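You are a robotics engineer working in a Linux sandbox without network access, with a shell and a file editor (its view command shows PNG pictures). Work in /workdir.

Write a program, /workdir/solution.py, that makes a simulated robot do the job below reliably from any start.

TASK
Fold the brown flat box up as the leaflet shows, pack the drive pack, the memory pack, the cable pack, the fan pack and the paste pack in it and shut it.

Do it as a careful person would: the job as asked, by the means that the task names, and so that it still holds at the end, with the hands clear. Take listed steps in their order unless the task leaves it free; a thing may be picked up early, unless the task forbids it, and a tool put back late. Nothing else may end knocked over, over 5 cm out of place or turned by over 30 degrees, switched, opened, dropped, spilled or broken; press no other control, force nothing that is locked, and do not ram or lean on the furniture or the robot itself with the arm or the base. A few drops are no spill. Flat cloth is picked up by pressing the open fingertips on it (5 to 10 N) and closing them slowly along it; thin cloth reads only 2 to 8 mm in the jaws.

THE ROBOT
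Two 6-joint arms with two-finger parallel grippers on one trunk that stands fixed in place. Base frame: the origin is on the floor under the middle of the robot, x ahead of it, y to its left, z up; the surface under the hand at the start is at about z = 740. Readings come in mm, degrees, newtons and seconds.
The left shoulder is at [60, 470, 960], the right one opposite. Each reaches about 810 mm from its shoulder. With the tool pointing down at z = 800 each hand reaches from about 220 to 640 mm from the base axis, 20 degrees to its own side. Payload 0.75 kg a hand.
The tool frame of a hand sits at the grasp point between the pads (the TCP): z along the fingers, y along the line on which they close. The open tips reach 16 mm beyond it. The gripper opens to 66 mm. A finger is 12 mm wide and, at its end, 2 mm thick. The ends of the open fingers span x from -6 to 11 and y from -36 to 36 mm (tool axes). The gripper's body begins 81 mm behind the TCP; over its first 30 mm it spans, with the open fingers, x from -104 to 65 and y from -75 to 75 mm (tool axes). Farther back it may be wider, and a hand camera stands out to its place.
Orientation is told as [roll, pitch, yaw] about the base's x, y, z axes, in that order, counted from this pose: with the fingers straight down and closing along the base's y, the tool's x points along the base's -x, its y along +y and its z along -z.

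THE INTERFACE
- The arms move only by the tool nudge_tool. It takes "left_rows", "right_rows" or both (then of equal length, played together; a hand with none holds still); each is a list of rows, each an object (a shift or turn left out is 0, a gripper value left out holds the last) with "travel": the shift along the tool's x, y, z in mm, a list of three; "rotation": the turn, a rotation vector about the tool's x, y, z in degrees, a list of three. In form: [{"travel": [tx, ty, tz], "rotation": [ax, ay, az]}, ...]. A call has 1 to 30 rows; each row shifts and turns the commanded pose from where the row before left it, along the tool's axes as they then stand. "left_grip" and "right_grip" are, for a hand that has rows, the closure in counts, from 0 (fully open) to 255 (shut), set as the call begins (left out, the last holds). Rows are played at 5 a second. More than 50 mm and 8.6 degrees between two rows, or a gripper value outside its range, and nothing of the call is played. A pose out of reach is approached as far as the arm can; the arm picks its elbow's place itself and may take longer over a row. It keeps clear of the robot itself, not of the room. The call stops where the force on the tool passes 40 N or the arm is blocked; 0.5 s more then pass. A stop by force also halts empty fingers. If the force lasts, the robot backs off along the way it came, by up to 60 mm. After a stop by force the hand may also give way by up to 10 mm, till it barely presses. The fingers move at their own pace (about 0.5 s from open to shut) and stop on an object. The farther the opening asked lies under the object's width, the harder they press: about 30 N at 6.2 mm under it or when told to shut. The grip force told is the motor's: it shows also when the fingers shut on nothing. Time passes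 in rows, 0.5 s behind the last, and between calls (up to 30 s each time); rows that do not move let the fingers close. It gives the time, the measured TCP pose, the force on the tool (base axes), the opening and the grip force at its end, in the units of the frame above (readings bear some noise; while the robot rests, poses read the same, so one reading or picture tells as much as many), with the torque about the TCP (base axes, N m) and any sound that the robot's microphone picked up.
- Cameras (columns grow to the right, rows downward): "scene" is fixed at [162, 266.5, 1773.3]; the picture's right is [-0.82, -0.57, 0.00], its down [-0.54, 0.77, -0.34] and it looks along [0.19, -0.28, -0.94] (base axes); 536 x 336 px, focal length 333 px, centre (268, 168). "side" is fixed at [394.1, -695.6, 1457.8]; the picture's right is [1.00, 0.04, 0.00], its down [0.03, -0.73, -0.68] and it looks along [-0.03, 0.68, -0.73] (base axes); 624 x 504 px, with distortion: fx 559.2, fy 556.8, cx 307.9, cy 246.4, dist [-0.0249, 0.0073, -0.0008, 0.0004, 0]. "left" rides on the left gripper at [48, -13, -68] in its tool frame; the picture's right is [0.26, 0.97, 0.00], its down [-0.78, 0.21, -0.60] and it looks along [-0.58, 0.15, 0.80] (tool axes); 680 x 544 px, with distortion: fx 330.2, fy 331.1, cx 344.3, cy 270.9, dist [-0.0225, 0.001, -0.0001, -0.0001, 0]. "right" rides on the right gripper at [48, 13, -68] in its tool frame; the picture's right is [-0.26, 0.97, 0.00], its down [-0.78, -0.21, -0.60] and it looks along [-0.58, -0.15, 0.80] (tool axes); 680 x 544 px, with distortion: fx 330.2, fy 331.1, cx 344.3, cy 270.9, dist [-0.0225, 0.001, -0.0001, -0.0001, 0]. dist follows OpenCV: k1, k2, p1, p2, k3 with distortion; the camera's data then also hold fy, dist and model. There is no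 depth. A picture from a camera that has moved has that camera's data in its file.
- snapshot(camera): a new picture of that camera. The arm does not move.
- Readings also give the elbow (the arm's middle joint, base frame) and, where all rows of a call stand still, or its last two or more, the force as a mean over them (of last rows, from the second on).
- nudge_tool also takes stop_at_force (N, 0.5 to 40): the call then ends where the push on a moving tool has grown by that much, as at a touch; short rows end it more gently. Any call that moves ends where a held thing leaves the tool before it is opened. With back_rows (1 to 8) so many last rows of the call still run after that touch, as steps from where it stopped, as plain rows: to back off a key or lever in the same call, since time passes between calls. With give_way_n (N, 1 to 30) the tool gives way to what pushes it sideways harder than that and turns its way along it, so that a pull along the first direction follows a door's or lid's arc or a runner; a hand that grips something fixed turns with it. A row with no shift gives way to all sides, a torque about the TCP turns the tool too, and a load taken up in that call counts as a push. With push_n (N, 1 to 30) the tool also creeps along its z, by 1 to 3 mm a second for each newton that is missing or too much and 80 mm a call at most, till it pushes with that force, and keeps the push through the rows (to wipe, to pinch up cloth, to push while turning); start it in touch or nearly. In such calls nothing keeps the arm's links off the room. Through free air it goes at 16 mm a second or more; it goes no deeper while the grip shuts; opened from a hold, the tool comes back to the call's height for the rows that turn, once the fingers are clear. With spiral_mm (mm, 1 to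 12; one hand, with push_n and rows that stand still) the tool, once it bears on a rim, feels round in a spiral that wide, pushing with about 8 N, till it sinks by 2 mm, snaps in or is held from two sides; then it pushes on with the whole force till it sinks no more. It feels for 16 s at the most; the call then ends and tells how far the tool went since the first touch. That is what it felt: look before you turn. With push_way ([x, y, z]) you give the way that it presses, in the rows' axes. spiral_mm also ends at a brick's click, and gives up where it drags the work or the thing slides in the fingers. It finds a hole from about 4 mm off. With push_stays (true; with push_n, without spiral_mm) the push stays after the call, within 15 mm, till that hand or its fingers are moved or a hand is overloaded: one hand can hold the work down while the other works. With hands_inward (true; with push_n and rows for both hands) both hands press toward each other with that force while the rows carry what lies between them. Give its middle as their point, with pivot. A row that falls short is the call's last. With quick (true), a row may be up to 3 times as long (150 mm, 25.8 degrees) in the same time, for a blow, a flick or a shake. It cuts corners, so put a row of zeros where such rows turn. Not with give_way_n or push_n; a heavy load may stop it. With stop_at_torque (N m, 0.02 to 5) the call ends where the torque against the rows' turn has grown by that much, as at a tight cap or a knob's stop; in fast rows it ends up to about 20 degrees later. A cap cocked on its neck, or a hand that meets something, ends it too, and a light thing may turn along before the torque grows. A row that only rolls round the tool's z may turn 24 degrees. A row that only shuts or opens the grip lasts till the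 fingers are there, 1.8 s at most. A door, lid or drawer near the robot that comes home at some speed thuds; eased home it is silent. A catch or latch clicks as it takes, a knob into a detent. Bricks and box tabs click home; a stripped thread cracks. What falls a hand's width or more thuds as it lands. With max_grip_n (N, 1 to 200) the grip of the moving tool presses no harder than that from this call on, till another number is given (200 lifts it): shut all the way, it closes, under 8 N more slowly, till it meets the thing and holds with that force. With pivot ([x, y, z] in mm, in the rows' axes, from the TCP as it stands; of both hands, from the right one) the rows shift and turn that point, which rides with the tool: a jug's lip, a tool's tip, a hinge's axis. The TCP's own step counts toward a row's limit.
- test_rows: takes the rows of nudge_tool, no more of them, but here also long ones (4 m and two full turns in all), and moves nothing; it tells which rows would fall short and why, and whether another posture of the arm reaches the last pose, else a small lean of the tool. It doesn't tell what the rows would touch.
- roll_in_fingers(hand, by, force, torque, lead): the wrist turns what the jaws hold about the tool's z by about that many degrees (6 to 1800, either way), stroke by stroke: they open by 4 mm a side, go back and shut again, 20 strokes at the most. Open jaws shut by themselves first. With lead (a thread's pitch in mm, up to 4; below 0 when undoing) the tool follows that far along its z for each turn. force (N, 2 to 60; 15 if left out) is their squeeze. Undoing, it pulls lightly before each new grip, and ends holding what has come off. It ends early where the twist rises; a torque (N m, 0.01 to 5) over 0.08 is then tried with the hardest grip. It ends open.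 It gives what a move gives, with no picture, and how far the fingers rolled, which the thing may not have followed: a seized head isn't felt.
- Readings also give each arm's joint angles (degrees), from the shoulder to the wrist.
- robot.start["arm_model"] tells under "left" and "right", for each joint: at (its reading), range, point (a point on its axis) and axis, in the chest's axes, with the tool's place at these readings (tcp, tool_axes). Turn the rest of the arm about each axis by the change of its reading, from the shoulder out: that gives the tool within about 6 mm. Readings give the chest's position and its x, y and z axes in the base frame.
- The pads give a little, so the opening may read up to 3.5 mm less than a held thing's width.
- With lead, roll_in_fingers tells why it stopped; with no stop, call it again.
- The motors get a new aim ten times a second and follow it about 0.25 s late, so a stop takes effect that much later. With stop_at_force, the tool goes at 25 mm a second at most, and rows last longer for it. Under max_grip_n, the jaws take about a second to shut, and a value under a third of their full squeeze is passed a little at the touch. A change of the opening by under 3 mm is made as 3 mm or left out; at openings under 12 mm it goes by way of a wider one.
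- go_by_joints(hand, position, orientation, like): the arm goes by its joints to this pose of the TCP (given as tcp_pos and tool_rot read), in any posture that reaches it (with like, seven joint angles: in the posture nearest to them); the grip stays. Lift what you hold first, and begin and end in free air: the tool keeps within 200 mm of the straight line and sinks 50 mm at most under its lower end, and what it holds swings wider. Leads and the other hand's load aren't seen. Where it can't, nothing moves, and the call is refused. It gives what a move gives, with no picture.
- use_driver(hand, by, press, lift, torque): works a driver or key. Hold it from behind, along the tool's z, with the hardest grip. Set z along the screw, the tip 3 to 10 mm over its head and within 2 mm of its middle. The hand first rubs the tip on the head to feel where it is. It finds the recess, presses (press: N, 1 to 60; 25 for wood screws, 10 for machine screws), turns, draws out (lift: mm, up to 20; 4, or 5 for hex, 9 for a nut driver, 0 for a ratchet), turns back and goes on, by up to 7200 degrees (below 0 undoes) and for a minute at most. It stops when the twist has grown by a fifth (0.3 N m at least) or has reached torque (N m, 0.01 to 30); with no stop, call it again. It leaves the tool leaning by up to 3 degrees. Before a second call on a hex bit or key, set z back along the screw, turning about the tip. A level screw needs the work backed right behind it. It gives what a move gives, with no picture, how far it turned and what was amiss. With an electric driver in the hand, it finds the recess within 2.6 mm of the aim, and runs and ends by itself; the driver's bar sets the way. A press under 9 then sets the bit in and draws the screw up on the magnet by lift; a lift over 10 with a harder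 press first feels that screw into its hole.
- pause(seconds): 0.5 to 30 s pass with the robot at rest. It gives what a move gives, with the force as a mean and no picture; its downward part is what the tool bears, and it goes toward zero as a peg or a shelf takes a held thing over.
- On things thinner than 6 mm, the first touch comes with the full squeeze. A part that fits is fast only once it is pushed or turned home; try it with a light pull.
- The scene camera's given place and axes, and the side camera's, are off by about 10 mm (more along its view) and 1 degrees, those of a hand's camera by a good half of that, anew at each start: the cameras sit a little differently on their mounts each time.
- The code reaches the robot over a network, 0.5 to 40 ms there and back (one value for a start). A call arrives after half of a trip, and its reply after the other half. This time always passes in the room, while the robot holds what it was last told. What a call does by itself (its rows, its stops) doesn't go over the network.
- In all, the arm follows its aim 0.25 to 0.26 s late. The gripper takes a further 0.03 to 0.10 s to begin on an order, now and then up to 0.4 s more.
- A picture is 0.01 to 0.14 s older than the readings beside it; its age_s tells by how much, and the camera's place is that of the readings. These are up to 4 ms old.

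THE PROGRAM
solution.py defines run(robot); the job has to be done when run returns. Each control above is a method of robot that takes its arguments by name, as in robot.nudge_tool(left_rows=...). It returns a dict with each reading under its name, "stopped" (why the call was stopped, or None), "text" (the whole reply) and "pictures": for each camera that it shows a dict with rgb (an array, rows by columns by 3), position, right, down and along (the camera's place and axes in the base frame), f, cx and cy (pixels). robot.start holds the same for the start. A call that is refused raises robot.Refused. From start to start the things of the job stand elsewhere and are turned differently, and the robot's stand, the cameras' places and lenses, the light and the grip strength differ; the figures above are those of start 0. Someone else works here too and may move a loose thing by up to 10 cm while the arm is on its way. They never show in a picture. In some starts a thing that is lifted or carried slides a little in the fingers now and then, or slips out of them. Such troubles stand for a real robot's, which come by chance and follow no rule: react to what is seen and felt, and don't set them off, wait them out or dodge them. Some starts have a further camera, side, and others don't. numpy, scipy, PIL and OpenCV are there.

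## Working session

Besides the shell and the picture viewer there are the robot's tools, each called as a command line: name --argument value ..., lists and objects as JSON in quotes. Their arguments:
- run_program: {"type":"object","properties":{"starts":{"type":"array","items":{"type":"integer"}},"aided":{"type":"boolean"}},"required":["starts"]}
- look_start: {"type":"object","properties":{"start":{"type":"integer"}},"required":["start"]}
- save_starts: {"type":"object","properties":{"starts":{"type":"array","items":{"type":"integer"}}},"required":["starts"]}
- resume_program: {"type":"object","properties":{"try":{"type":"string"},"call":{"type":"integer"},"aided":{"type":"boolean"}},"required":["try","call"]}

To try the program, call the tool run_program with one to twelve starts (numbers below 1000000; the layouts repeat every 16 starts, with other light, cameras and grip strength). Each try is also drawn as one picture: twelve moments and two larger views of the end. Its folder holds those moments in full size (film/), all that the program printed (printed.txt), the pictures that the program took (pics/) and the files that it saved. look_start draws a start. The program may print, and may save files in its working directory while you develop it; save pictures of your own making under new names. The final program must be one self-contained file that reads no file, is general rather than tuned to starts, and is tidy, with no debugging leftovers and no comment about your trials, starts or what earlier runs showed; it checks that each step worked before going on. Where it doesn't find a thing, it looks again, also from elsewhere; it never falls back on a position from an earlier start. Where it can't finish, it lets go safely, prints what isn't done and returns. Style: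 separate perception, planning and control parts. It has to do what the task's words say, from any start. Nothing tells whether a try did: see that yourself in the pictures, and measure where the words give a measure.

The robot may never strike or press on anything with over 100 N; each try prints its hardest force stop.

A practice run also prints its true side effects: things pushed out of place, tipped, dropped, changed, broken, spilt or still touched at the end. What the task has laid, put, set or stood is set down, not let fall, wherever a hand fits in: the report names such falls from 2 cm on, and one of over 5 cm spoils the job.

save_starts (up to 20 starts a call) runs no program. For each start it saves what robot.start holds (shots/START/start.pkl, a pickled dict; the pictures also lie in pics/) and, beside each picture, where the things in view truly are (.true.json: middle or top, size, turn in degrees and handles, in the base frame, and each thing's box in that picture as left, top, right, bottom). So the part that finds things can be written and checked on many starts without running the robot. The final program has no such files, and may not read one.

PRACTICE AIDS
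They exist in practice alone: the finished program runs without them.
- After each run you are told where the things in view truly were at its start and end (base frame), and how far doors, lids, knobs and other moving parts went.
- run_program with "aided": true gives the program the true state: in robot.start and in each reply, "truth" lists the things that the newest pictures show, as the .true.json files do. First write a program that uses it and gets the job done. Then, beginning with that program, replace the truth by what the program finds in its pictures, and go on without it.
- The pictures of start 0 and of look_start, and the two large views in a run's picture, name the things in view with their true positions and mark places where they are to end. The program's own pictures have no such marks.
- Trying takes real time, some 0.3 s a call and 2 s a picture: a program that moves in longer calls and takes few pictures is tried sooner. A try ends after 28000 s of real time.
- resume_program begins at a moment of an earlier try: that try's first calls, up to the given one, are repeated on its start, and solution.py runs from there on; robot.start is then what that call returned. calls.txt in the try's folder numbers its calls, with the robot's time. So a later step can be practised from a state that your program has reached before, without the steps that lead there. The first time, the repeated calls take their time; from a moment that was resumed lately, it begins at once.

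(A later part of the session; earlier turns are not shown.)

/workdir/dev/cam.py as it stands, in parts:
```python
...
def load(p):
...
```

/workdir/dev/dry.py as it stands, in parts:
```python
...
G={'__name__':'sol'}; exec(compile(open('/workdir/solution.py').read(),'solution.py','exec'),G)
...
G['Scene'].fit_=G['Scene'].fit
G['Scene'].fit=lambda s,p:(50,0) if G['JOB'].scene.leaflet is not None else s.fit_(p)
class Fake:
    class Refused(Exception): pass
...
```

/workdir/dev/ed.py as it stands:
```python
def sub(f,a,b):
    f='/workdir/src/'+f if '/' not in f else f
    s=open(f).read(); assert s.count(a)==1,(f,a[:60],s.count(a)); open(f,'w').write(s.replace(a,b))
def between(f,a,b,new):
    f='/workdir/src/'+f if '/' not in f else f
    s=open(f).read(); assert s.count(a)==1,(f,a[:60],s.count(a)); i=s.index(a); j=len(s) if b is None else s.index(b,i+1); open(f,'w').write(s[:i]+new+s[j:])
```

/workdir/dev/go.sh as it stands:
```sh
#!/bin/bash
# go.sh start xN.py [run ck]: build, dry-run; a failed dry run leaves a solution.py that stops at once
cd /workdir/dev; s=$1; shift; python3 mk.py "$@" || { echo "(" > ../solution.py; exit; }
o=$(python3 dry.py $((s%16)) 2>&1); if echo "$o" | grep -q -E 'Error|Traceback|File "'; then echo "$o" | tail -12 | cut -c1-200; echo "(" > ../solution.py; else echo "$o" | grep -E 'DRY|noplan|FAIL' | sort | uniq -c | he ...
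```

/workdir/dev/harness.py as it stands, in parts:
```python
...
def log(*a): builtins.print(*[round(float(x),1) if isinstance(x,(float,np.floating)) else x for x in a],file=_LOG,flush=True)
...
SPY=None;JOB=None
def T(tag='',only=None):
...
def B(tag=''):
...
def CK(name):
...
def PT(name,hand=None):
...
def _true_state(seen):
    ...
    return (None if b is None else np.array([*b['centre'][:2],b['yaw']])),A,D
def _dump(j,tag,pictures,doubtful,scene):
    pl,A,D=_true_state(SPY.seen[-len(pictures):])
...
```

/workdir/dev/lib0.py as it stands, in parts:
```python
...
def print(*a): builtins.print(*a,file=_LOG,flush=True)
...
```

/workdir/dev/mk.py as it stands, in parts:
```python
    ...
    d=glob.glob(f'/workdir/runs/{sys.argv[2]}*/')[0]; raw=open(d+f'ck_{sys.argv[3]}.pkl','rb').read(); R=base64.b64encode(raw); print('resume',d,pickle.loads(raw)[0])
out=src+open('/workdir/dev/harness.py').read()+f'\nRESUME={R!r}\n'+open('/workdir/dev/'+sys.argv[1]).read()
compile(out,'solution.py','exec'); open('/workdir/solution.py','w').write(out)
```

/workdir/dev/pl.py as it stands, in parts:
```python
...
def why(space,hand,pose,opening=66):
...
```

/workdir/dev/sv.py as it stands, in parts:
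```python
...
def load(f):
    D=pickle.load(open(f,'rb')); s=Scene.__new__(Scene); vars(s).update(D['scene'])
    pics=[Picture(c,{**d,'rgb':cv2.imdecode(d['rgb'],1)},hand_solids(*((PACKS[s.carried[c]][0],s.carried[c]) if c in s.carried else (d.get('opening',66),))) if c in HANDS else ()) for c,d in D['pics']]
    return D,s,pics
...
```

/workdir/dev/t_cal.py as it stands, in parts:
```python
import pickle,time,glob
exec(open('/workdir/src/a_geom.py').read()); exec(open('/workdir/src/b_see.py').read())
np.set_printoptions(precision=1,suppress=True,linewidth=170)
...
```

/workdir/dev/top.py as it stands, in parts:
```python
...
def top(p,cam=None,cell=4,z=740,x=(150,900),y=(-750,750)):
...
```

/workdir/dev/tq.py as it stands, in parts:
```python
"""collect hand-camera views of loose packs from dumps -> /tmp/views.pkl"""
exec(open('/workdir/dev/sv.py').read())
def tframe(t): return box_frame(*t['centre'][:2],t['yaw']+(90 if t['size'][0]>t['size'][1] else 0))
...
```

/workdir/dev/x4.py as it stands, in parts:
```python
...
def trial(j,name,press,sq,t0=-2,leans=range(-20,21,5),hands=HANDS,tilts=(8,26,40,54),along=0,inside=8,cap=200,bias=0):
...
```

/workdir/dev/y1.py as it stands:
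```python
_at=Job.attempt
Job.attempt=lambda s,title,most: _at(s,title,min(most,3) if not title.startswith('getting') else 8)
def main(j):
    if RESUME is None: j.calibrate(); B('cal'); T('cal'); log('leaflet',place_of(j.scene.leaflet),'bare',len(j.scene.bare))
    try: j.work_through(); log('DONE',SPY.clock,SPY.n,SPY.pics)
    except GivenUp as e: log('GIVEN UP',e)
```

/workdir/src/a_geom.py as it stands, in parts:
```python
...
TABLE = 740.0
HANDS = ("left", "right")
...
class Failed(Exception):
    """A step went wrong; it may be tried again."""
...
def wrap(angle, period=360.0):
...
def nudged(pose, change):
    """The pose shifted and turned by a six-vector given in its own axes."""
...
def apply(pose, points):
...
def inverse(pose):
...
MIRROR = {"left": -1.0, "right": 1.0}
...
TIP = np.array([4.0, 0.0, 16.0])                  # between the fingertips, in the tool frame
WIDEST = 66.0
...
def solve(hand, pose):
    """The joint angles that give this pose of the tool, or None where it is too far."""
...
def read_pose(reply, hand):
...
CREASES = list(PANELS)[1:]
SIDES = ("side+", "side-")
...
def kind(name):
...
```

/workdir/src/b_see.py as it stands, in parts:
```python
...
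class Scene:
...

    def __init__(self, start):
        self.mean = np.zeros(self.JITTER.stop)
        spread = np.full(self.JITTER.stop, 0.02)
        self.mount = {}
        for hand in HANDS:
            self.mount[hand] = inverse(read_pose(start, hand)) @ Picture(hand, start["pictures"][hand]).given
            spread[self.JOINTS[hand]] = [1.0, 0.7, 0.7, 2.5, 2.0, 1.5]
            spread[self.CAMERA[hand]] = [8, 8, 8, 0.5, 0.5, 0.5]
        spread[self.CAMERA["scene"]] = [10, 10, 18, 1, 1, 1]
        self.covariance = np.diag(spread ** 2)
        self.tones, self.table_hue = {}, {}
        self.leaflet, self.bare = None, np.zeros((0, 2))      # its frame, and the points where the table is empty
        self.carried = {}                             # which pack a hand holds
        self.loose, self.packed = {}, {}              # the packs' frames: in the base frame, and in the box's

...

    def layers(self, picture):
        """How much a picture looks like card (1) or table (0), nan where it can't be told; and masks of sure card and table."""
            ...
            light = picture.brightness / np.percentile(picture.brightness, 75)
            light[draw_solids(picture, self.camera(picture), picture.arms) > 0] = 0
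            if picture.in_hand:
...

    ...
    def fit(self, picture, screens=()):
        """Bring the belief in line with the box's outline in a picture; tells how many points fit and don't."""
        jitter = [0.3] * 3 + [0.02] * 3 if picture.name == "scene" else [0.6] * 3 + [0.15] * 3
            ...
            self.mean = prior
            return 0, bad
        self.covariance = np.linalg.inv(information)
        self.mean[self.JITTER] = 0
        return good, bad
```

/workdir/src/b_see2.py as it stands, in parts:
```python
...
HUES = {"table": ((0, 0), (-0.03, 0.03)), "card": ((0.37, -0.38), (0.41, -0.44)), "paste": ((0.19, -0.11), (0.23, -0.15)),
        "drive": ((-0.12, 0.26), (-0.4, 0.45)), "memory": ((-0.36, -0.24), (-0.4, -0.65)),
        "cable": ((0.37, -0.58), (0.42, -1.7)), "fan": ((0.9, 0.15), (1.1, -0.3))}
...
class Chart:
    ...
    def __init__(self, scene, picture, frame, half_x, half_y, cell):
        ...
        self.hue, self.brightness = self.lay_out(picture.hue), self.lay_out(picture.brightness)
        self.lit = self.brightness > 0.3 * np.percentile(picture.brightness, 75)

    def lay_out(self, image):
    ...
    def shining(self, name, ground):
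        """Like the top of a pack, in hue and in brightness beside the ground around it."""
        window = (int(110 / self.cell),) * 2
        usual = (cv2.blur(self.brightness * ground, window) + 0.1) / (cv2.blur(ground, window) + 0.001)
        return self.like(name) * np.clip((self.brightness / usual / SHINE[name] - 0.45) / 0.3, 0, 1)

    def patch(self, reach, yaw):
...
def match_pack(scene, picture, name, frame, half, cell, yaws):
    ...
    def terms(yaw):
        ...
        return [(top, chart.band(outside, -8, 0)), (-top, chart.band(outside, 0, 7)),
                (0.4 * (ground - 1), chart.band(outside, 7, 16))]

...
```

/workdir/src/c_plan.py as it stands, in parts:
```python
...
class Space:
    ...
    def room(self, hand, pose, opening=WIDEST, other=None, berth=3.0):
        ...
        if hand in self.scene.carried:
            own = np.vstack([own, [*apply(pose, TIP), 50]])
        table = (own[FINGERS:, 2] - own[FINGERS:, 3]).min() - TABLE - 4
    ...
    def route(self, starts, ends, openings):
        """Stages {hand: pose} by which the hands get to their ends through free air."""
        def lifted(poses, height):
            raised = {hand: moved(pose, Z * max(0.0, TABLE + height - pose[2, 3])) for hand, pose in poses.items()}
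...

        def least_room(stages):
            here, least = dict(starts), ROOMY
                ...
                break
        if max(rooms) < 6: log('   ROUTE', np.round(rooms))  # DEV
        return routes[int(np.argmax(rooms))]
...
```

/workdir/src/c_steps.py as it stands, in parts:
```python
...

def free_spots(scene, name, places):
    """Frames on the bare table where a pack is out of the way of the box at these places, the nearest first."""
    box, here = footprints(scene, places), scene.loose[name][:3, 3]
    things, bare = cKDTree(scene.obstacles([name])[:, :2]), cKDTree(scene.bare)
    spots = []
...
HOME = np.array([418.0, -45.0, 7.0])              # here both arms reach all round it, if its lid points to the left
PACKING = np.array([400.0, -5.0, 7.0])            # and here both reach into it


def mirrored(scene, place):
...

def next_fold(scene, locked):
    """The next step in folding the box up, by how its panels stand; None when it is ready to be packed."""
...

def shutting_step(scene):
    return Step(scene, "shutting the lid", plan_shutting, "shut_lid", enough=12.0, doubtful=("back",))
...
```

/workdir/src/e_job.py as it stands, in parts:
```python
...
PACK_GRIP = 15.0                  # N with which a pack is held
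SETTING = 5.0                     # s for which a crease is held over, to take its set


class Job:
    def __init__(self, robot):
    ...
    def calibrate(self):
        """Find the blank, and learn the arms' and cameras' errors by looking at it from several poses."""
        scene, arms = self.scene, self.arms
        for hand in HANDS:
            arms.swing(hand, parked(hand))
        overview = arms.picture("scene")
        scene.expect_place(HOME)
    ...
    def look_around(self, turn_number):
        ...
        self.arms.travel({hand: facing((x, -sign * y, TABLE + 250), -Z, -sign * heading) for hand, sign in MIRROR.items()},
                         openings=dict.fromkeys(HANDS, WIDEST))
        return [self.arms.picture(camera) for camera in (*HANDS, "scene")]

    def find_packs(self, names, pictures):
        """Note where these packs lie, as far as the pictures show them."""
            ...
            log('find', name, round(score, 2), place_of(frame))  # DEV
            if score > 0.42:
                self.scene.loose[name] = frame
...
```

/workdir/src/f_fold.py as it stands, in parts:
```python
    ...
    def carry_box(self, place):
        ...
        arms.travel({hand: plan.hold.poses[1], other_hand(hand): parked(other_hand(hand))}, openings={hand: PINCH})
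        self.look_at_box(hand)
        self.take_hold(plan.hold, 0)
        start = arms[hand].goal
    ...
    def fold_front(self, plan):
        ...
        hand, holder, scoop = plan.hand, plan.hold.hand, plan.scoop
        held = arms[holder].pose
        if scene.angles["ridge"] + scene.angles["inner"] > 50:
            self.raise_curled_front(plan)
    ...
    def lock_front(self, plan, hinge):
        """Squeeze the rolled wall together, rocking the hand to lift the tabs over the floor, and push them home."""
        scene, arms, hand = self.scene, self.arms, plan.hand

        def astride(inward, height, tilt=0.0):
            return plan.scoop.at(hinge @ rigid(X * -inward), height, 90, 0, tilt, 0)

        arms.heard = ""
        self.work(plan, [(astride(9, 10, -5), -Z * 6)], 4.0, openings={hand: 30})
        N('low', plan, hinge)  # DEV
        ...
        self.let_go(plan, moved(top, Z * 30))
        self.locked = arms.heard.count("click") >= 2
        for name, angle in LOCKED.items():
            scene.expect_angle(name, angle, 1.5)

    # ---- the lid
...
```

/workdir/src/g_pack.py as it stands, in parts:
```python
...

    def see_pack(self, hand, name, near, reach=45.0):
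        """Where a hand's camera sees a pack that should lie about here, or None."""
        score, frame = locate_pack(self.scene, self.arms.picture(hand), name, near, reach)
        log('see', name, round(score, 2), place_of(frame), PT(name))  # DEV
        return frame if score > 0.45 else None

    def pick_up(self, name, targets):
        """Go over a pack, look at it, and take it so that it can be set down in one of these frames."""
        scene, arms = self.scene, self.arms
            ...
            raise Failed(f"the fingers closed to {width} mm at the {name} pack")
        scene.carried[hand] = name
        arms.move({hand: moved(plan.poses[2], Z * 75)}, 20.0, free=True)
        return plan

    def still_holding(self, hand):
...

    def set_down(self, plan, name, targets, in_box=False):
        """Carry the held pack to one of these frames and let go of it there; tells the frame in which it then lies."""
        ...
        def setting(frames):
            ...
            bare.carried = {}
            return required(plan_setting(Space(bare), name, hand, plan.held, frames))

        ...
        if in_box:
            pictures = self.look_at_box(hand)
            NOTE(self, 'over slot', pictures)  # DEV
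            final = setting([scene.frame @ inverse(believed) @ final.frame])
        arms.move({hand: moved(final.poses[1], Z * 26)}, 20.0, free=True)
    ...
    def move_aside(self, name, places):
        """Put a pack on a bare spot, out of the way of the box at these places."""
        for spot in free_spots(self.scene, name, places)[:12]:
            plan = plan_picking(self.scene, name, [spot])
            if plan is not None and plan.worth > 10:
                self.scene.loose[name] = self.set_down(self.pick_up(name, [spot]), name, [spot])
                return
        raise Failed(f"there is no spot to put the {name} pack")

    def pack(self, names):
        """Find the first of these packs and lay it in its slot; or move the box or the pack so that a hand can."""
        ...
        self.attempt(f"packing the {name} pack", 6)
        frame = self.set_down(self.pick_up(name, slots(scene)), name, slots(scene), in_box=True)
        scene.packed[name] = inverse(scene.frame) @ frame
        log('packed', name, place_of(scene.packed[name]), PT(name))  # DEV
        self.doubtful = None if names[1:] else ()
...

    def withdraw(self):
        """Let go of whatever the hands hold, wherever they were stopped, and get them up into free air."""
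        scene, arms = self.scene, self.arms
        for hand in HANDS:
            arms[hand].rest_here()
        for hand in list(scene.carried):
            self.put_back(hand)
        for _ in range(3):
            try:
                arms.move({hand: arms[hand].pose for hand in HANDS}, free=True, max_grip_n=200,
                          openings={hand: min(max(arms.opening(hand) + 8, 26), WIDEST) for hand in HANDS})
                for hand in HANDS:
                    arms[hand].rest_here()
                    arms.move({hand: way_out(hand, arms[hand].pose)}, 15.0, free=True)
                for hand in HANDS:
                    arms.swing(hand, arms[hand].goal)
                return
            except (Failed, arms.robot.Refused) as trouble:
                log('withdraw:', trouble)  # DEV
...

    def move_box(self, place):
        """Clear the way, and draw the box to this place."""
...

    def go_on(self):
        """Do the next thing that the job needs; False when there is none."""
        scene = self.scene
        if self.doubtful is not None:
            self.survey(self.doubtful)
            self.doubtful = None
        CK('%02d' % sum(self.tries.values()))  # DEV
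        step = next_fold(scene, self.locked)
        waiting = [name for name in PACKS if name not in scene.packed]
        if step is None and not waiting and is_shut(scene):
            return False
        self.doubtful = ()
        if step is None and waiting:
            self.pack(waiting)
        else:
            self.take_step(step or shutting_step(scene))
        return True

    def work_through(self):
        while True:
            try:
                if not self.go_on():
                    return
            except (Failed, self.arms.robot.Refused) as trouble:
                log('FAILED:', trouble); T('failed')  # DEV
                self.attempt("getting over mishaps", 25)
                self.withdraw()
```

View /workdir/v/a.png

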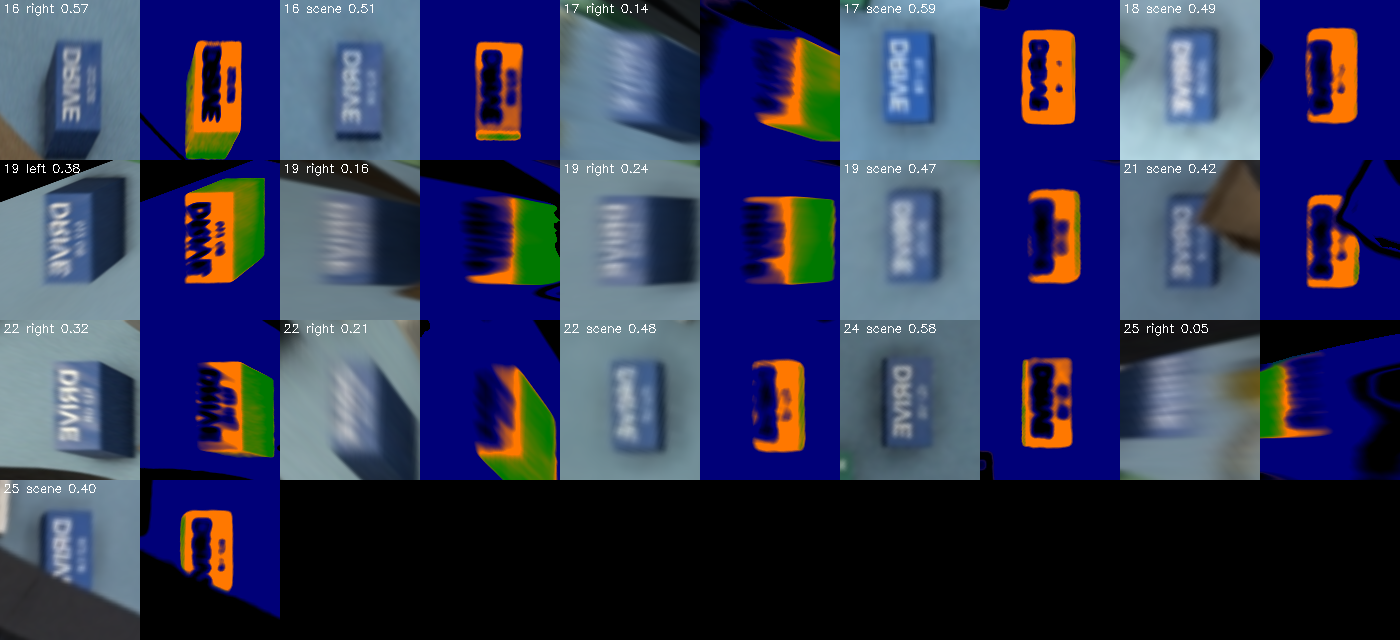

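```bash
cd /workdir && cat > /tmp/e.py <<'E'
exec(open('/workdir/dev/ed.py').read())
between('b_see.py','''            light[draw_solids(picture, self.camera(picture), picture.arms)''','''            sure = ''','''            light[self.hidden(picture)] = 0
''')
sub('b_see.py','''    def layers(self, picture):''','''    def hidden(self, picture):
        """A mask of what the robot itself covers in a picture."""
        mask = draw_solids(picture, self.camera(picture), picture.arms)
        if picture.in_hand:
            mask |= draw_solids(picture, nudged(self.mount[picture.name], self.mean[self.CAMERA[picture.name]]), picture.in_hand)
        return mask > 0

    def layers(self, picture):''')
sub('b_see2.py','''        self.lit = self.brightness > 0.3 * np.percentile(picture.brightness, 75)
''','''        self.hidden = self.lay_out(scene.hidden(picture)) > 0
        self.lit = (self.brightness > 0.3 * np.percentile(picture.brightness, 75)) & ~self.hidden
''')
sub('b_see2.py','''        """Like the top of a pack, in hue and in brightness beside the ground around it."""''','''        """Like the top of a pack, in hue and in brightness beside the ground around it; its lettering is filled in."""''')
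sub('b_see2.py','''        return self.like(name) * np.clip((self.brightness / usual / SHINE[name] - 0.45) / 0.3, 0, 1)
''','''        top = self.like(name) * np.clip((self.brightness / usual / SHINE[name] - 0.45) / 0.3, 0, 1)
        disc = cv2.getStructuringElement(cv2.MORPH_ELLIPSE, (2 * int(11 / self.cell) + 1,) * 2)
        return cv2.morphologyEx(top.astype(np.float32), cv2.MORPH_CLOSE, disc)
''')
sub('b_see2.py','''(0.4 * (ground - 1), chart''','''(0.4 * (ground + chart.hidden - 1), chart''')
sub('b_see2.py','''"drive": ((-0.12, 0.26), (-0.4, 0.45))''','''"drive": ((-0.03, 0.2), (-0.4, 0.45))''')
E
python3 /tmp/e.py; python3 /tmp/a.py | cut -c1-40;  OMP_NUM_THREADS=1 python3 dev/tp.py '[16,22,25,115]+list(range(116,132))' | sed -E 's/box.*leaf [^]]*\]//' | cut -c1-150
```

```text
('060_start16', 'right') 390 0.27 [-0.06
('060_start16', 'scene') 1183 0.75 [-0.0
('060_start17', 'right') 584 0.21 [0.03 
('060_start17', 'scene') 1201 0.58 [-0.3
('060_start18', 'scene') 1634 0.64 [-0.1
('060_start19', 'left') 362 0.52 [-0.12 
('060_start19', 'right') 470 0.28 [0.01 
('060_start19', 'right') 756 0.37 [0.04 
('060_start19', 'scene') 1605 0.52 [-0.0
('060_start21', 'scene') 1547 0.59 [-0.0
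('060_start22', 'right') 412 0.17 [0.03 
('060_start22', 'right') 543 0.24 [0.04 
('060_start22', 'scene') 1297 0.61 [-0.0
('060_start24', 'scene') 1168 0.79 [-0.0
('060_start25', 'right') 642 0.19 [0.02 
('060_start25', 'scene') 1223 0.43 [ 0.1
16  d 0.03/XX m 0.59/3/-6 c 0.55/6/4 f 0.49/4/-2 p 0.71/4/-2
22  d 0.51/2/3 m 0.04/33/-36 c 0.70/1/-4 f 0.74/1/0 p 0.32/XX
25  d 0.67/3/-1 m 0.76/5/1 c 0.52/5/4 f 0.81/5/-2 p 0.34/30/-1
115  d 0.28/3/1 m 0.62/4/1 c 0.76/3/-2 f 0.75/5/1 p 0.45/6/4
116  d 0.54/0/-2 m 0.75/2/1 c 0.68/4/-1 f 0.00/XX p 0.28/XX
117  d 0.47/3/-2 m 0.46/5/-4 c 0.66/1/-1 f 0.74/1/-4 p 0.44/5/-3
118  d 0.54/2/-7 m 0.23/4/-6 c 0.14/XX f 0.69/4/0 p 0.49/3/3
119  d 0.72/4/-3 m 0.77/3/3 c 0.76/1/-4 f 0.75/1/3 p 0.68/2/-5
120  d 0.71/7/1 m 0.49/4/2 c 0.30/2/5 f 0.71/3/6 p 0.64/5/-4
121  d 0.32/8/-1 m 0.33/11/1 c 0.74/4/4 f 0.38/9/8 p 0.23/XX
122  d 0.04/34/5 m 0.20/XX c 0.71/4/-5 f 0.47/1/3 p 0.59/4/-5
123  d 0.55/6/0 m 0.43/5/5 c 0.52/4/1 f 0.44/6/4 p 0.47/1/2
124  d 0.66/4/0 m 0.74/3/1 c 0.75/4/4 f 0.69/4/2 p 0.71/2/2
125  d 0.08/XX m 0.71/2/0 c 0.64/7/0 f 0.24/10/6 p 0.23/XX
126  d 0.68/1/4 m 0.78/3/2 c 0.61/3/5 f 0.72/2/2 p 0.69/2/0
127  d 0.55/3/-5 m 0.58/4/4 c 0.18/XX f 0.61/6/-1 p 0.62/5/4
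128  d 0.67/2/4 m 0.70/0/4 c 0.22/XX f 0.48/2/-2 p 0.52/2/-2
129  d 0.39/1/-6 m 0.38/8/3 c 0.33/30/1 f 0.78/1/0 p 0.70/1/1
130  d 0.48/4/-4 m 0.00/XX c 0.57/1/0 f 0.23/27/4 p 0.46/6/2
131  d 0.05/XX m 0.73/4/1 c 0.71/1/-2 f 0.69/1/1 p 0.50/6/4
```

```bash
cd /workdir && python3 /tmp/a.py >/dev/null; python3 -c "
import cv2; a=cv2.imread('/workdir/v/a.png'); cv2.imwrite('/workdir/v/a.png',a[:480,:840])"
```

```text
(no output)
```

View /workdir/v/a.png

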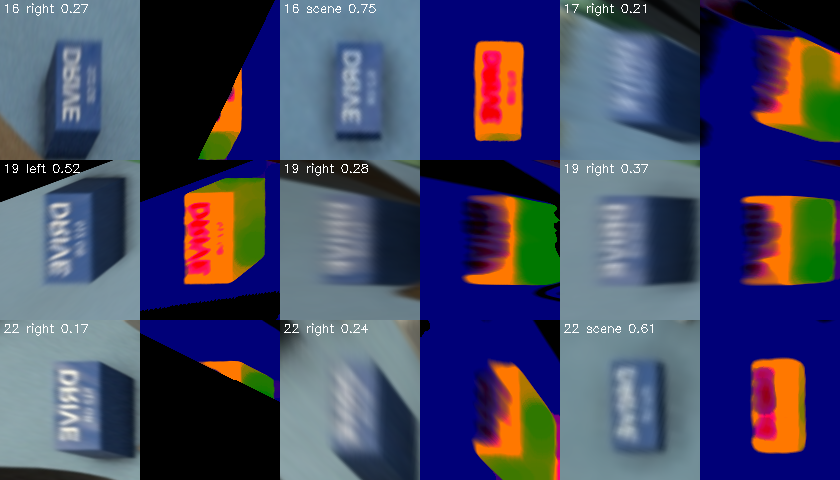

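```bash
cd /workdir && df -h . | tail -1 && cat > /tmp/e.py <<'E'
exec(open('/workdir/dev/ed.py').read())
between('e_job.py','class Job:','''    def find_packs(''','''# The poses from which the right hand looks at the blank to begin with: offset from it, lean and heading.
FIRST_VIEWS = [((-70, -210, 190), (0.15, 0.2), 50), ((-50, -130, 120), (0.1, 0.6), -10), ((40, -150, 110), (0.5, 0.5), -70),
               ((60, -220, 160), (0.0, 0.1), 120), ((20, -140, 130), (0.3, 0.35), 175), ((0, -200, 170), (0.45, 0.1), 85)]


class Job:
    def __init__(self, robot):
        self.scene = Scene(robot.start)
        self.arms = Arms(robot, self.scene)
        self.first_picture = Picture("scene", robot.start["pictures"]["scene"])
        self.calibrated = False
        self.locked = False                           # whether the front wall's tabs are home
        self.held = None                              # the tool's pose in the frame of the pack that it last took
        self.tries = collections.Counter()
        self.doubtful = None                          # the creases worked on since the box was last looked over

    @property
    def empty_hands(self):
        return [hand for hand in HANDS if hand not in self.scene.carried]

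    # ---- looking

    def find_blank(self):
        """With the hands out of the way, find the flat box and the leaflet in the scene camera; gives its picture."""
        scene, arms = self.scene, self.arms
        scene.forget()
        for hand in HANDS:
            arms.swing(hand, moved(parked(hand), Z * 25 * (self.tries["finding the box"] - 1)))
        overview = arms.picture("scene")
        scene.expect_place(HOME)
        score, place = search_box(scene, overview, range(0, 360, 3))
        if score < 0.35:
            raise Failed("the flat box was not found")
        scene.expect_place(place, 25.0, 4.0)
        scene.learn_tones([overview])
        scene.fit(overview)
        self.find_leaflet(overview)
        return overview

    def find_leaflet(self, overview):
        matches = [search_leaflet(self.scene, picture) for picture in (overview, self.first_picture)]
        self.scene.leaflet = max(matches, key=by_score)[1]

    def view_blank(self):
        """Each hand's pictures of the flat box, from several poses."""
        scene, arms = self.scene, self.arms
        middle = apply(scene.frame, (0, 70, 0)) * [0.5, 0.5, 1] + [205, 0, 0]
        pictures = {hand: [] for hand in HANDS}
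        for offset, lean, heading in FIRST_VIEWS:
            poses = {hand: facing(middle + np.multiply(offset, [1, sign, 1]), (lean[0], lean[1] * sign, -1), heading * sign)
                     for hand, sign in MIRROR.items()}
            poses = {hand: pose for hand, pose in poses.items() if Space(scene).room(hand, pose) > 0}
            if poses:
                arms.travel(poses, openings=dict.fromkeys(HANDS, WIDEST))
            for hand in poses:
                pictures[hand].append(arms.picture(hand))
        return pictures

    def calibrate(self):
        """Learn the arms' and cameras' errors from the flat box, whose shape is known; then find the packs."""
        scene = self.scene
        self.attempt("finding the box", 4)
        overview = self.find_blank()
        views = self.view_blank()
        for hand in HANDS:
            scene.assume(scene.CAMERA[hand], *measure_mount(hand, views[hand], scene.mount[hand]))
            scene.learn_tones(views[hand])
        fitted = [scene.fit(picture) for pair in itertools.zip_longest(*views.values()) for picture in pair if picture]
        scene.fit(overview)
        self.find_leaflet(overview)
        for hand in HANDS:
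            self.arms[hand].rest_here()
        pictures = [self.first_picture, overview, *self.look_around(0)]
        log('cal', fitted, round(scene.misfit(pictures[-1:]), 3), scene.edge_marks(pictures[-1:]).mean()); B('cal'); T('cal')  # DEV
        if np.mean(fitted) < 0.7 or scene.misfit(pictures[-1:]) > LOST / 2:
            raise Failed("the box didn't lie still")
        scene.bare = bare_table(scene, pictures)
        self.find_packs(PACKS, pictures)
        self.calibrated = True

    def look_around(self, turn_number):
        """Pictures of the table on both sides of the box, from one of several places."""
        x, y, heading = ((265, 400, 0), (300, 300, 35), (330, 480, -45), (430, 330, -150))[turn_number % 4]
        self.arms.travel({hand: facing((x, -sign * y, TABLE + 250), -Z, -sign * heading) for hand, sign in MIRROR.items()},
                         openings=dict.fromkeys(self.empty_hands, WIDEST))
        return [self.arms.picture(camera) for camera in (*HANDS, "scene")]

''')
sub('e_job.py','''            if score > 0.42:''','''            if score > FOUND:''')
sub('e_job.py','''SETTING = 5.0 ''','''FOUND = 0.38                      # the score from which on a match is taken for a pack
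SETTING = 5.0 ''')
sub('e_job.py','''                        openings=dict.fromkeys(HANDS, WIDEST))
            pictures, trial''','''                        openings=dict.fromkeys(self.empty_hands, WIDEST))
            pictures, trial''')
between('b_see.py','''    def __init__(self, start):''','''        self.leaflet, self.bare''','''    def __init__(self, start):
        self.mount = {hand: inverse(read_pose(start, hand)) @ Picture(hand, start["pictures"][hand]).given for hand in HANDS}
        self.forget()

    def forget(self):
        self.mean = np.zeros(self.JITTER.stop)
        spread = np.full(self.JITTER.stop, 0.02)
        for hand in HANDS:
            spread[self.JOINTS[hand]] = [1.0, 0.7, 0.7, 2.5, 2.0, 1.5]
            spread[self.CAMERA[hand]] = [8, 8, 8, 0.5, 0.5, 0.5]
        spread[self.CAMERA["scene"]] = [10, 10, 18, 1, 1, 1]
        self.covariance = np.diag(spread ** 2)
        self.tones, self.table_hue = {}, {}
''')
sub('b_see.py','''tells how many points fit and don't."""''','''tells if that could be done."""''')
sub('b_see.py','''            return 0, bad
''','''            return False
''')
sub('b_see.py','''        return good, bad''','''        return True''')
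sub('f_fold.py','''        self.locked = arms.heard.count("click") >= 2
        for name, angle in LOCKED.items():
            scene.expect_angle(name, angle, 1.5)
''','''        for name, angle in LOCKED.items():
            scene.expect_angle(name, angle, 1.5)
''')
sub('f_fold.py','''        arms.heard = ""
''','')
sub('f_fold.py','''        held = arms[holder].pose
''','''        held, arms.heard = arms[holder].pose, ""
''')
between('c_steps.py','def next_fold(','def shutting_step','''def next_fold(scene, locked, tries):
    """The next step in folding the box up, by how its panels stand; None when it is ready to be packed."""
    angles, far = scene.angles, far_side(scene)

    def short_of(least, name, title):
        """A crease that stays just short, however often it is folded, has all the set that it takes."""
        return angles[name] < least - 3 * max(tries[title] - 1, 0)

    if not locked:
        if angles[twin(far)] < 14:
            step = Step(scene, "bending the sides", plan_tipping, "tip", far, 6.0, SIDES)
            step.wishes[0].extend((functools.partial(plan_sweep, name=name), {far: 23, twin(far): 48}) for name in SIDES)
            return step
        for name in (far, twin(far)):
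            if short_of(70, name, "raising " + name):
                return Step(scene, "raising " + name, plan_sweep, "sweep", name, 5.0)
    for name, least in (("front ear+", 62), ("front ear-", 62), ("back ear+", 85), ("back ear-", 85)):
        if short_of(least, name, "folding " + name) and angles["back"] < 18 and (kind(name) == "back ear" or not locked):
            return Step(scene, "folding " + name, plan_ear, "fold_ear", name, 14.0)
    if not locked:
        return Step(scene, ROLLING, plan_front, "fold_front", doubtful=("front", "front ear+", "front ear-"))
    if angles["back"] < 18:
        for name, least in (("flap", 40), ("wing+", 20), ("wing-", 20)):
            if angles[name] < least:
                return Step(scene, "bending " + name, plan_lid_panel, "fold_lid_panel", name)
            if name != "flap" and short_of(84, name, "raising " + name):
                return Step(scene, "raising " + name, plan_sweep, "sweep", name, 8.0)
        return Step(scene, "raising the lid", plan_raising, "raise_lid", doubtful=("back",))
    return None


''')
sub('c_steps.py','''PACKING = np.array([400.0, -5.0, 7.0])            # and here both reach into it
''','''PACKING = np.array([400.0, -5.0, 7.0])            # and here both reach into it
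ROLLING = "rolling the front wall"
''')
sub('c_steps.py','''def free_spots(scene, name, places):''','''def free_spots(scene, name, here, places):''')
sub('c_steps.py','''    box, here = footprints(scene, places), scene.loose[name][:3, 3]
    things, bare = cKDTree''','''    box, things, bare = footprints(scene, places), cKDTree''')
between('g_pack.py','''    def see_pack(''','''    def pick_up(''','''    def see_pack(self, hand, name, near, reach=45.0):
        """Where a hand's camera sees a pack that should lie about here, or None."""
        picture = self.arms.picture(hand)
        score, frame = locate_pack(self.scene, picture, name, near, reach)
        SEE(self, picture, name, near, score, frame)  # DEV
        return frame if score > FOUND else None

''')
sub('g_pack.py','''        scene.carried[hand] = name
        arms.move({hand: moved(plan.poses[2], Z * 75)}, 20.0, free=True)
        return plan
''','''        scene.carried[hand], self.held = name, plan.held
        arms.move({hand: moved(plan.poses[2], Z * 75)}, 20.0, free=True)
''')
sub('g_pack.py','''    def set_down(self, plan, name, targets, in_box=False):''','''    def set_down(self, targets, in_box=False):''')
sub('g_pack.py','''        scene, arms, hand = self.scene, self.arms, plan.hand

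        def setting''','''        scene, arms = self.scene, self.arms
        (hand, name), = scene.carried.items()

        def setting''')
sub('g_pack.py','''hand, plan.held, frames))''','''hand, self.held, frames))''')
sub('g_pack.py','''            pictures = self.look_at_box(hand)
            NOTE(self, 'over slot', pictures)  # DEV
''','''            self.look_at_box(hand)
''')
sub('g_pack.py','''free_spots(self.scene, name, places)[:12]''','''free_spots(self.scene, name, self.scene.loose[name][:3, 3], places)[:12]''')
sub('g_pack.py','''                self.scene.loose[name] = self.set_down(self.pick_up(name, [spot]), name, [spot])
''','''                self.pick_up(name, [spot])
                self.scene.loose[name] = self.set_down([spot])
''')
sub('g_pack.py','''        frame = self.set_down(self.pick_up(name, slots(scene)), name, slots(scene), in_box=True)
''','''        self.pick_up(name, slots(scene))
        frame = self.set_down(slots(scene), in_box=True)
''')
sub('g_pack.py','''    def pack(self, names):''','''    def free_hands(self):
        """Lay a pack that a mishap has left in a hand on a bare spot."""
        scene = self.scene
        for hand, name in list(scene.carried.items()):
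            spots = free_spots(scene, name, parked(hand)[:3, 3] + X * 100, [scene.place])
            scene.loose[name] = self.set_down(spots[:12])

    def pack(self, names):''')
between('g_pack.py','''    def withdraw(''','''    def move_box(''','''    def withdraw(self):
        """Let go of the box, wherever the hands were stopped, and get them up into free air."""
        arms = self.arms
        for _ in range(3):
            for hand in HANDS:
                arms[hand].rest_here()
            with contextlib.suppress(Failed, arms.robot.Refused):
                arms.move({hand: arms[hand].pose for hand in self.empty_hands}, free=True, max_grip_n=200,
                          openings={hand: min(max(arms.opening(hand) + 8, 26), WIDEST) for hand in self.empty_hands})
                for hand in HANDS:
                    arms[hand].rest_here()
                    arms.move({hand: way_out(hand, arms[hand].pose)}, 15.0, free=True)
                for hand in HANDS:
                    arms.swing(hand, arms[hand].goal)
                return
            log('withdraw failed')  # DEV

''')
between('g_pack.py','''    def go_on(''',None,'''    def go_on(self):
        """Do the next thing that the job needs."""
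        scene = self.scene
        if not self.calibrated:
            self.calibrate()
        elif self.tries[ROLLING] and "click" in self.arms.heard and not self.locked:
            self.locked, self.doubtful = True, ()
            for name, angle in LOCKED.items():
                scene.expect_angle(name, angle, 1.5)
        elif self.doubtful is not None:
            self.survey(self.doubtful)
            self.doubtful = None
        else:
            CK('%02d' % sum(self.tries.values()))  # DEV
            self.doubtful = ()
            self.free_hands()
            step = next_fold(scene, self.locked, self.tries)
            if step is None and self.waiting:
                self.pack(self.waiting)
            else:
                self.take_step(step or shutting_step(scene))

    @property
    def waiting(self):
        return [name for name in PACKS if name not in self.scene.packed]

    @property
    def undone(self):
        """What the job still lacks, in words."""
        lacks = [] if self.locked else ["the box isn't folded up"]
        lacks += [f"the {name} pack isn't in the box" for name in self.waiting]
        return lacks + ([] if self.doubtful is None and is_shut(self.scene) else ["the box isn't shut"])

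    def work_through(self):
        while self.undone:
            try:
                self.go_on()
            except (Failed, self.arms.robot.Refused) as trouble:
                log('FAILED:', trouble); T('failed')  # DEV
                self.withdraw()
                self.attempt(f"getting over this: {trouble}", 10)


def run(robot):
    job = Job(robot)
    try:
        job.work_through()
    except GivenUp as step:
        with contextlib.suppress(Failed, robot.Refused):
            job.free_hands()
        job.withdraw()
        print(f"Gave up {step}. Not done: {'; '.join(job.undone)}.")
    else:
        print("The box is folded, packed and shut.")
''')
# harness
between('/workdir/dev/harness.py','def _dump(',None,'''def _dump(j,tag,pictures,doubtful,scene,**more):
    pl,A,D=_true_state(SPY.seen[-len(pictures):])
    pics=[(c,dict(d,in_hand=p.in_hand,arms=p.arms)) for (c,d),p in zip(SPY.raw[-len(pictures):],pictures)]
    pickle.dump(dict(tag=tag,scene={**vars(scene),'bare':None},doubtful=doubtful,place=pl,angles=A,things=D,locked=j.locked,pics=pics,**more),open('d_%04d_%s.pkl'%(SPY.n,tag.split()[0]),'wb'))
    return pl,A
def _err(s,pl): return s.place if pl is None else np.r_[s.place[:2]-pl[:2],wrap(s.place[2]-pl[2])]
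def _q(s,pictures):
    m=s.edge_marks(pictures); return 'mf %.3f m %.2f/%d'%(s.misfit(pictures),m.mean() if len(m) else 0,len(m))
def NOTE(j,tag,pictures,trial):
    pl,A=_dump(j,tag,pictures,(),j.scene)
    log(f'[{SPY.n}]   {tag} est-true' if fits_pictures(trial,pictures) else f'[{SPY.n}] NOFIT',_err(trial,pl),_q(trial,pictures))
def SEE(j,picture,name,near,score,frame):
    _dump(j,'see',[picture],(),j.scene,name=name,near=near); log(f'[{SPY.n}] see',name,'%.2f'%score,place_of(frame),PT(name))
def SURVEY(j,pictures,doubtful,trial,fits):
    pl,A=_dump(j,'survey',pictures,doubtful,j.scene); E=trial.angles
    kin=[k for n in doubtful for k in family(n)]
    log(f'[{SPY.n}] t={SPY.clock:.0f} SURVEY'+('' if fits else ' NOFIT'),np.round(trial.place).astype(int),'e',_err(trial,pl) if pl is not None else '',_q(trial,pictures),' '.join(n.replace('front ear','fe').replace('back ear','be')+'=%.0f'%E[n]+('(%.0f)'%A[n] if n in A else '') for n in CREASES if n in kin or abs(E[n]-A.get(n,E[n]))>8))
''')
sub('/workdir/dev/sv.py','''hand_solids(*((PACKS[s.carried[c]][0],s.carried[c]) if c in s.carried else (d.get('opening',66),))) if c in HANDS else ())''','''d.get('in_hand',hand_solids(66) if c in HANDS else ()),d.get('arms',()))''')
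sub('/workdir/dev/dry.py','''G['Scene'].fit=lambda s,p:(50,0) if G['JOB'].scene.leaflet is not None else s.fit_(p)
''','''G['Scene'].fit=lambda s,p,*a:True if G['JOB'].scene.leaflet is not None else s.fit_(p)
G['make_out']=G['fits_pictures']=lambda *a:True
G['Scene'].misfit=lambda *a:0
G['_dump']=lambda *a,**k:(None,{})
G['_q']=lambda *a:''
''')
open('/workdir/dev/y1.py','w').write('''_at=Job.attempt
Job.attempt=lambda s,title,most: _at(s,title,min(most,4))
def main(j):
    try: j.work_through(); log('DONE',SPY.clock,SPY.n,SPY.pics)
    except GivenUp as e: log('GIVEN UP',e)
''')
E
python3 /tmp/e.py && time dev/go.sh 2 y1.py; grep -E 'ROUTE|slide|>>|DONE|GIVEN' /tmp/dry2/log.txt | cut -c1-150
```

```text
/dev/vda        252G  3.9G   78G   5% /
built
>> move for bending the sides [410.1 -26.9  -6.3] -> [418. -45. -14.] -5.0
slide [410.1 -26.9  -6.3] -> [418. -45. -14.] 40.0
>> bending the sides worth 13.2
>> raising side+ worth 14.4
>> raising side- worth 16.5
>> move for folding front ear+ [418. -45. -14.] -> [418. -45.   7.] None
>> folding front ear+ worth 27.7
>> folding front ear- worth 34.9
>> folding back ear+ worth 23.6
>> folding back ear- worth 18.7
>> rolling the front wall worth 36.5
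>> bending flap worth 39.6
>> bending wing+ worth 36.9
>> raising wing+ worth 15.7
>> bending wing- worth 35.3
>> move for raising wing- [418. -45.   7.] -> [418. -70.   0.] None
>> raising wing- worth 13.9
>> raising the lid worth 39.6
   ROUTE [-101.  -81.   -9. -101.  -18.  -97.  -99. -117.]
   ROUTE [-131. -137. -126. -131.  -86. -127.  -73.  -96.]
   ROUTE [ 4.  4.  4.  3.  0. -0.  4.  4.]
   ROUTE [-133. -132.  -85.  -63. -112.  -23. -109.   -9.]
>> shutting the lid worth 19.2
DONE 702.3 539 163
real	1m30.566s
user	1m29.341s
sys	0m0.545s
```

```bash
cd /workdir && grep -B3 -A2 ROUTE /tmp/dry2/log.txt | cut -c1-130
```

```text
pick drive left lean -30 27.5
   gripped 44.5 0 
   holding 44.5 
   ROUTE [-101.  -81.   -9. -101.  -18.  -97.  -99. -117.]
   holding 44.5 
[427]   look est-true [418. -70.  -0.] 
--
pick memory left lean 10 23.0
   gripped 38.5 0 
   holding 38.5 
   ROUTE [-131. -137. -126. -131.  -86. -127.  -73.  -96.]
   holding 38.5 
[445]   look est-true [418. -70.  -0.] 
--
   holding 38.5 
packed memory [-59.   0. 180.] 
CK 20 450
   ROUTE [ 4.  4.  4.  3.  0. -0.  4.  4.]
pick cable right lean -10 35.3
   gripped 40.5 0 
--
pick paste left lean -40 34.0
   gripped 22.5 0 
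   holding 22.5 
   ROUTE [-133. -132.  -85.  -63. -112.  -23. -109.   -9.]
   holding 22.5 
[490]   look est-true [418. -70.  -0.] 
```

```bash
cd /workdir && cat > /tmp/e.py <<'E'
exec(open('/workdir/dev/ed.py').read())
sub('c_plan.py','''            own = np.vstack([own, [*apply(pose, TIP), 50]])''','''            own = np.vstack([own, *([*apply(pose, (x, 0, 8)), 28] for x in (-26, 4, 34))])''')
between('c_plan.py','''        def lifted(poses, height):''','''        def least_room''','''        def highest(hand, pose, height):
            rises = np.linspace(max(0.0, TABLE + height - pose[2, 3]), 0, 6)
            return next((raised for raised in (moved(pose, Z * rise) for rise in rises) if self.room(hand, raised) > 8), pose)

        def lifted(poses, height):
            return {hand: highest(hand, pose, height) for hand, pose in poses.items()}

''')
sub('c_plan.py','''log('   ROUTE', np.round(rooms))  # DEV''','''ROUTE(self, starts, ends, openings, rooms)  # DEV''')
open('/workdir/dev/harness.py','a').write('''def ROUTE(space,starts,ends,openings,rooms):
    log(f'[{SPY.n}]   ROUTE',list(ends),round(max(rooms)))
    if max(rooms)<0: pickle.dump((vars(space.scene),starts,ends,openings),open('r_%04d.pkl'%SPY.n,'wb'))
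''')
E
python3 /tmp/e.py; rm -f /tmp/dry*/r_*; dev/go.sh 2 y1.py; (cd dev; python3 dry.py 9 >/dev/null & python3 dry.py 3 > /dev/null; wait); grep -E 'ROUTE|DONE|GIVEN|FAIL|Error' /tmp/dry{2,9,3}/log.txt | cut -c1-150
```

```text
built
/tmp/dry2/log.txt:[422]   ROUTE ['left'] -9
/tmp/dry2/log.txt:[440]   ROUTE ['left'] -50
/tmp/dry2/log.txt:[450]   ROUTE ['right', 'left'] 4
/tmp/dry2/log.txt:DONE 700.6 536 163
/tmp/dry9/log.txt:[431]   ROUTE ['left'] -52
/tmp/dry9/log.txt:FAILED: the left hand can't reach far enough
/tmp/dry9/log.txt:FAILED: the left hand can't reach far enough
/tmp/dry9/log.txt:FAILED: the left hand can't reach far enough
/tmp/dry9/log.txt:FAILED: the left hand can't reach far enough
/tmp/dry9/log.txt:GIVEN UP packing the drive pack
/tmp/dry3/log.txt:DONE 751.5 579 173
```

```bash
cd /workdir && cat > dev/tr.py <<'E'
exec(open('/workdir/dev/pl.py').read())
def ROUTE(sp,st,en,op,rooms): print('  rooms',np.round(rooms))
for f in sorted(glob.glob(sys.argv[1])):
    v,starts,ends,op=pickle.load(open(f,'rb')); vars(sc).update(v); sp=Space(sc); print(f,sc.carried,sc.place,'back %.0f'%sc.angles['back'])
    for h in ends: print('  ',h,apply(starts[h],TIP),solve(h,starts[h]),'->',apply(ends[h],TIP),solve(h,ends[h]))
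    t=time.time(); R=sp.route(starts,ends,op); print('  %.2fs'%(time.time()-t),len(R)); here=dict(starts)
    if len(sys.argv)>2:
      for stage in R:
        for h in stage: print('    ',h,[why(sp,h,P[h],op[h]) for P in passed_through(here,stage) if sp.room(h,P[h],op[h],None,22)<0][::2][:8])
        here.update(stage)
E
python3 dev/tr.py '/tmp/dry*/r_*' v | cut -c1-220
```

```text
/tmp/dry2/r_0422.pkl {'left': 'drive'} [418. -70.  -0.] back 42
   left [644. 298. 822.] [  7.  53.  54.  31.  65. -80.] -> [418. -73. 855.] [ 51.  51.  50.  22.  57. -48.]
  rooms [-96. -72. -19. -21. -41. -55. -68.  -9.]
  0.41s 4
     left []
     left []
     left ['str 38']
     left []
/tmp/dry2/r_0440.pkl {'left': 'memory'} [418. -70.  -0.] back 42
   left [615. 476. 820.] [ -5.  45.  64.  10.  67. 109.] -> [359. -71. 853.] [ 59.  56.  36.   5.  79. 148.]
  rooms [-89. -92. -85. -87. -87. -87. -50. -50.]
  0.61s 4
     left []
     left []
     left ['str 45', 'str 40', 'str 36']
     left []
/tmp/dry9/r_0431.pkl {'left': 'drive'} [418. -70.   0.] back 42
   left [418. 450. 821.] [ 3. 28. 98. -0. 74. -0.] -> [418. -72. 854.] [ 52.  58.  34.  13.  72. 140.]
  rooms [-87. -92. -97. -87. -93. -53. -52. -52.]
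  0.45s 4
     left []
     left []
     left ['str 44', 'str 39', 'thing0 30']
     left []
```

```bash
cd /workdir && cat > /tmp/a.py <<'E'
exec(open('/workdir/dev/pl.py').read())
def ROUTE(sp,st,en,op,rooms): print('  rooms',np.round(rooms))
v,starts,ends,op=pickle.load(open('/tmp/dry9/r_0431.pkl','rb')); vars(sc).update(v); sp=Space(sc)
print(apply(starts['right'],TIP),sc.angles['flap'],np.vstack(sc.solids()).max(0))
R=sp.route(starts,ends,op); here=dict(starts); h='left'
for stage in R:
    print('stage')
    for P in list(passed_through(here,stage))[1::2]:
        own={k:balls(k,p,solve(k,p),op[k]) for k,p in P.items()}
        print(apply(P[h],TIP),why(sp,h,P[h],op[h]),round(sp.room(h,P[h],op[h],None,22)),round(gap(*own.values())))
    here.update(stage)
E
python3 /tmp/a.py
```

```text
[ 290. -400.  970.] 58.0 [522. 171. 937.]
  rooms [-87. -92. -97. -87. -93. -53. -52. -52.]
stage
[419. 450. 849.] str 55 55 695
[418. 450. 876.] str 53 53 691
stage
[401. 438. 900.] str 58 58 672
[381. 426. 921.] str 62 62 650
[360. 417. 939.] str 65 65 635
[337. 410. 952.] str 70 70 628
[308. 403. 964.] str 75 75 613
stage
[315. 371. 974.] str 73 73 592
[341. 342. 978.] str 68 68 568
[367. 314. 982.] str 62 62 542
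[388. 281. 982.] str 57 57 517
[404. 246. 977.] str 52 52 487
[421. 210. 972.] str 47 28 456
[438. 175. 967.] str 41 -21 428
[441. 137. 954.] thing0 20 -52 401
[445. 100. 941.] str 32 -22 378
[450.  63. 927.] str 26 17 344
[447.  28. 911.] str 21 21 315
[437.  -6. 892.] str 17 17 290
[428. -39. 873.] str 12 12 267
[418. -72. 854.] str 5 5 246
stage
[418. -72. 854.] str 5 5 246
[418. -72. 854.] str 5 5 246
```

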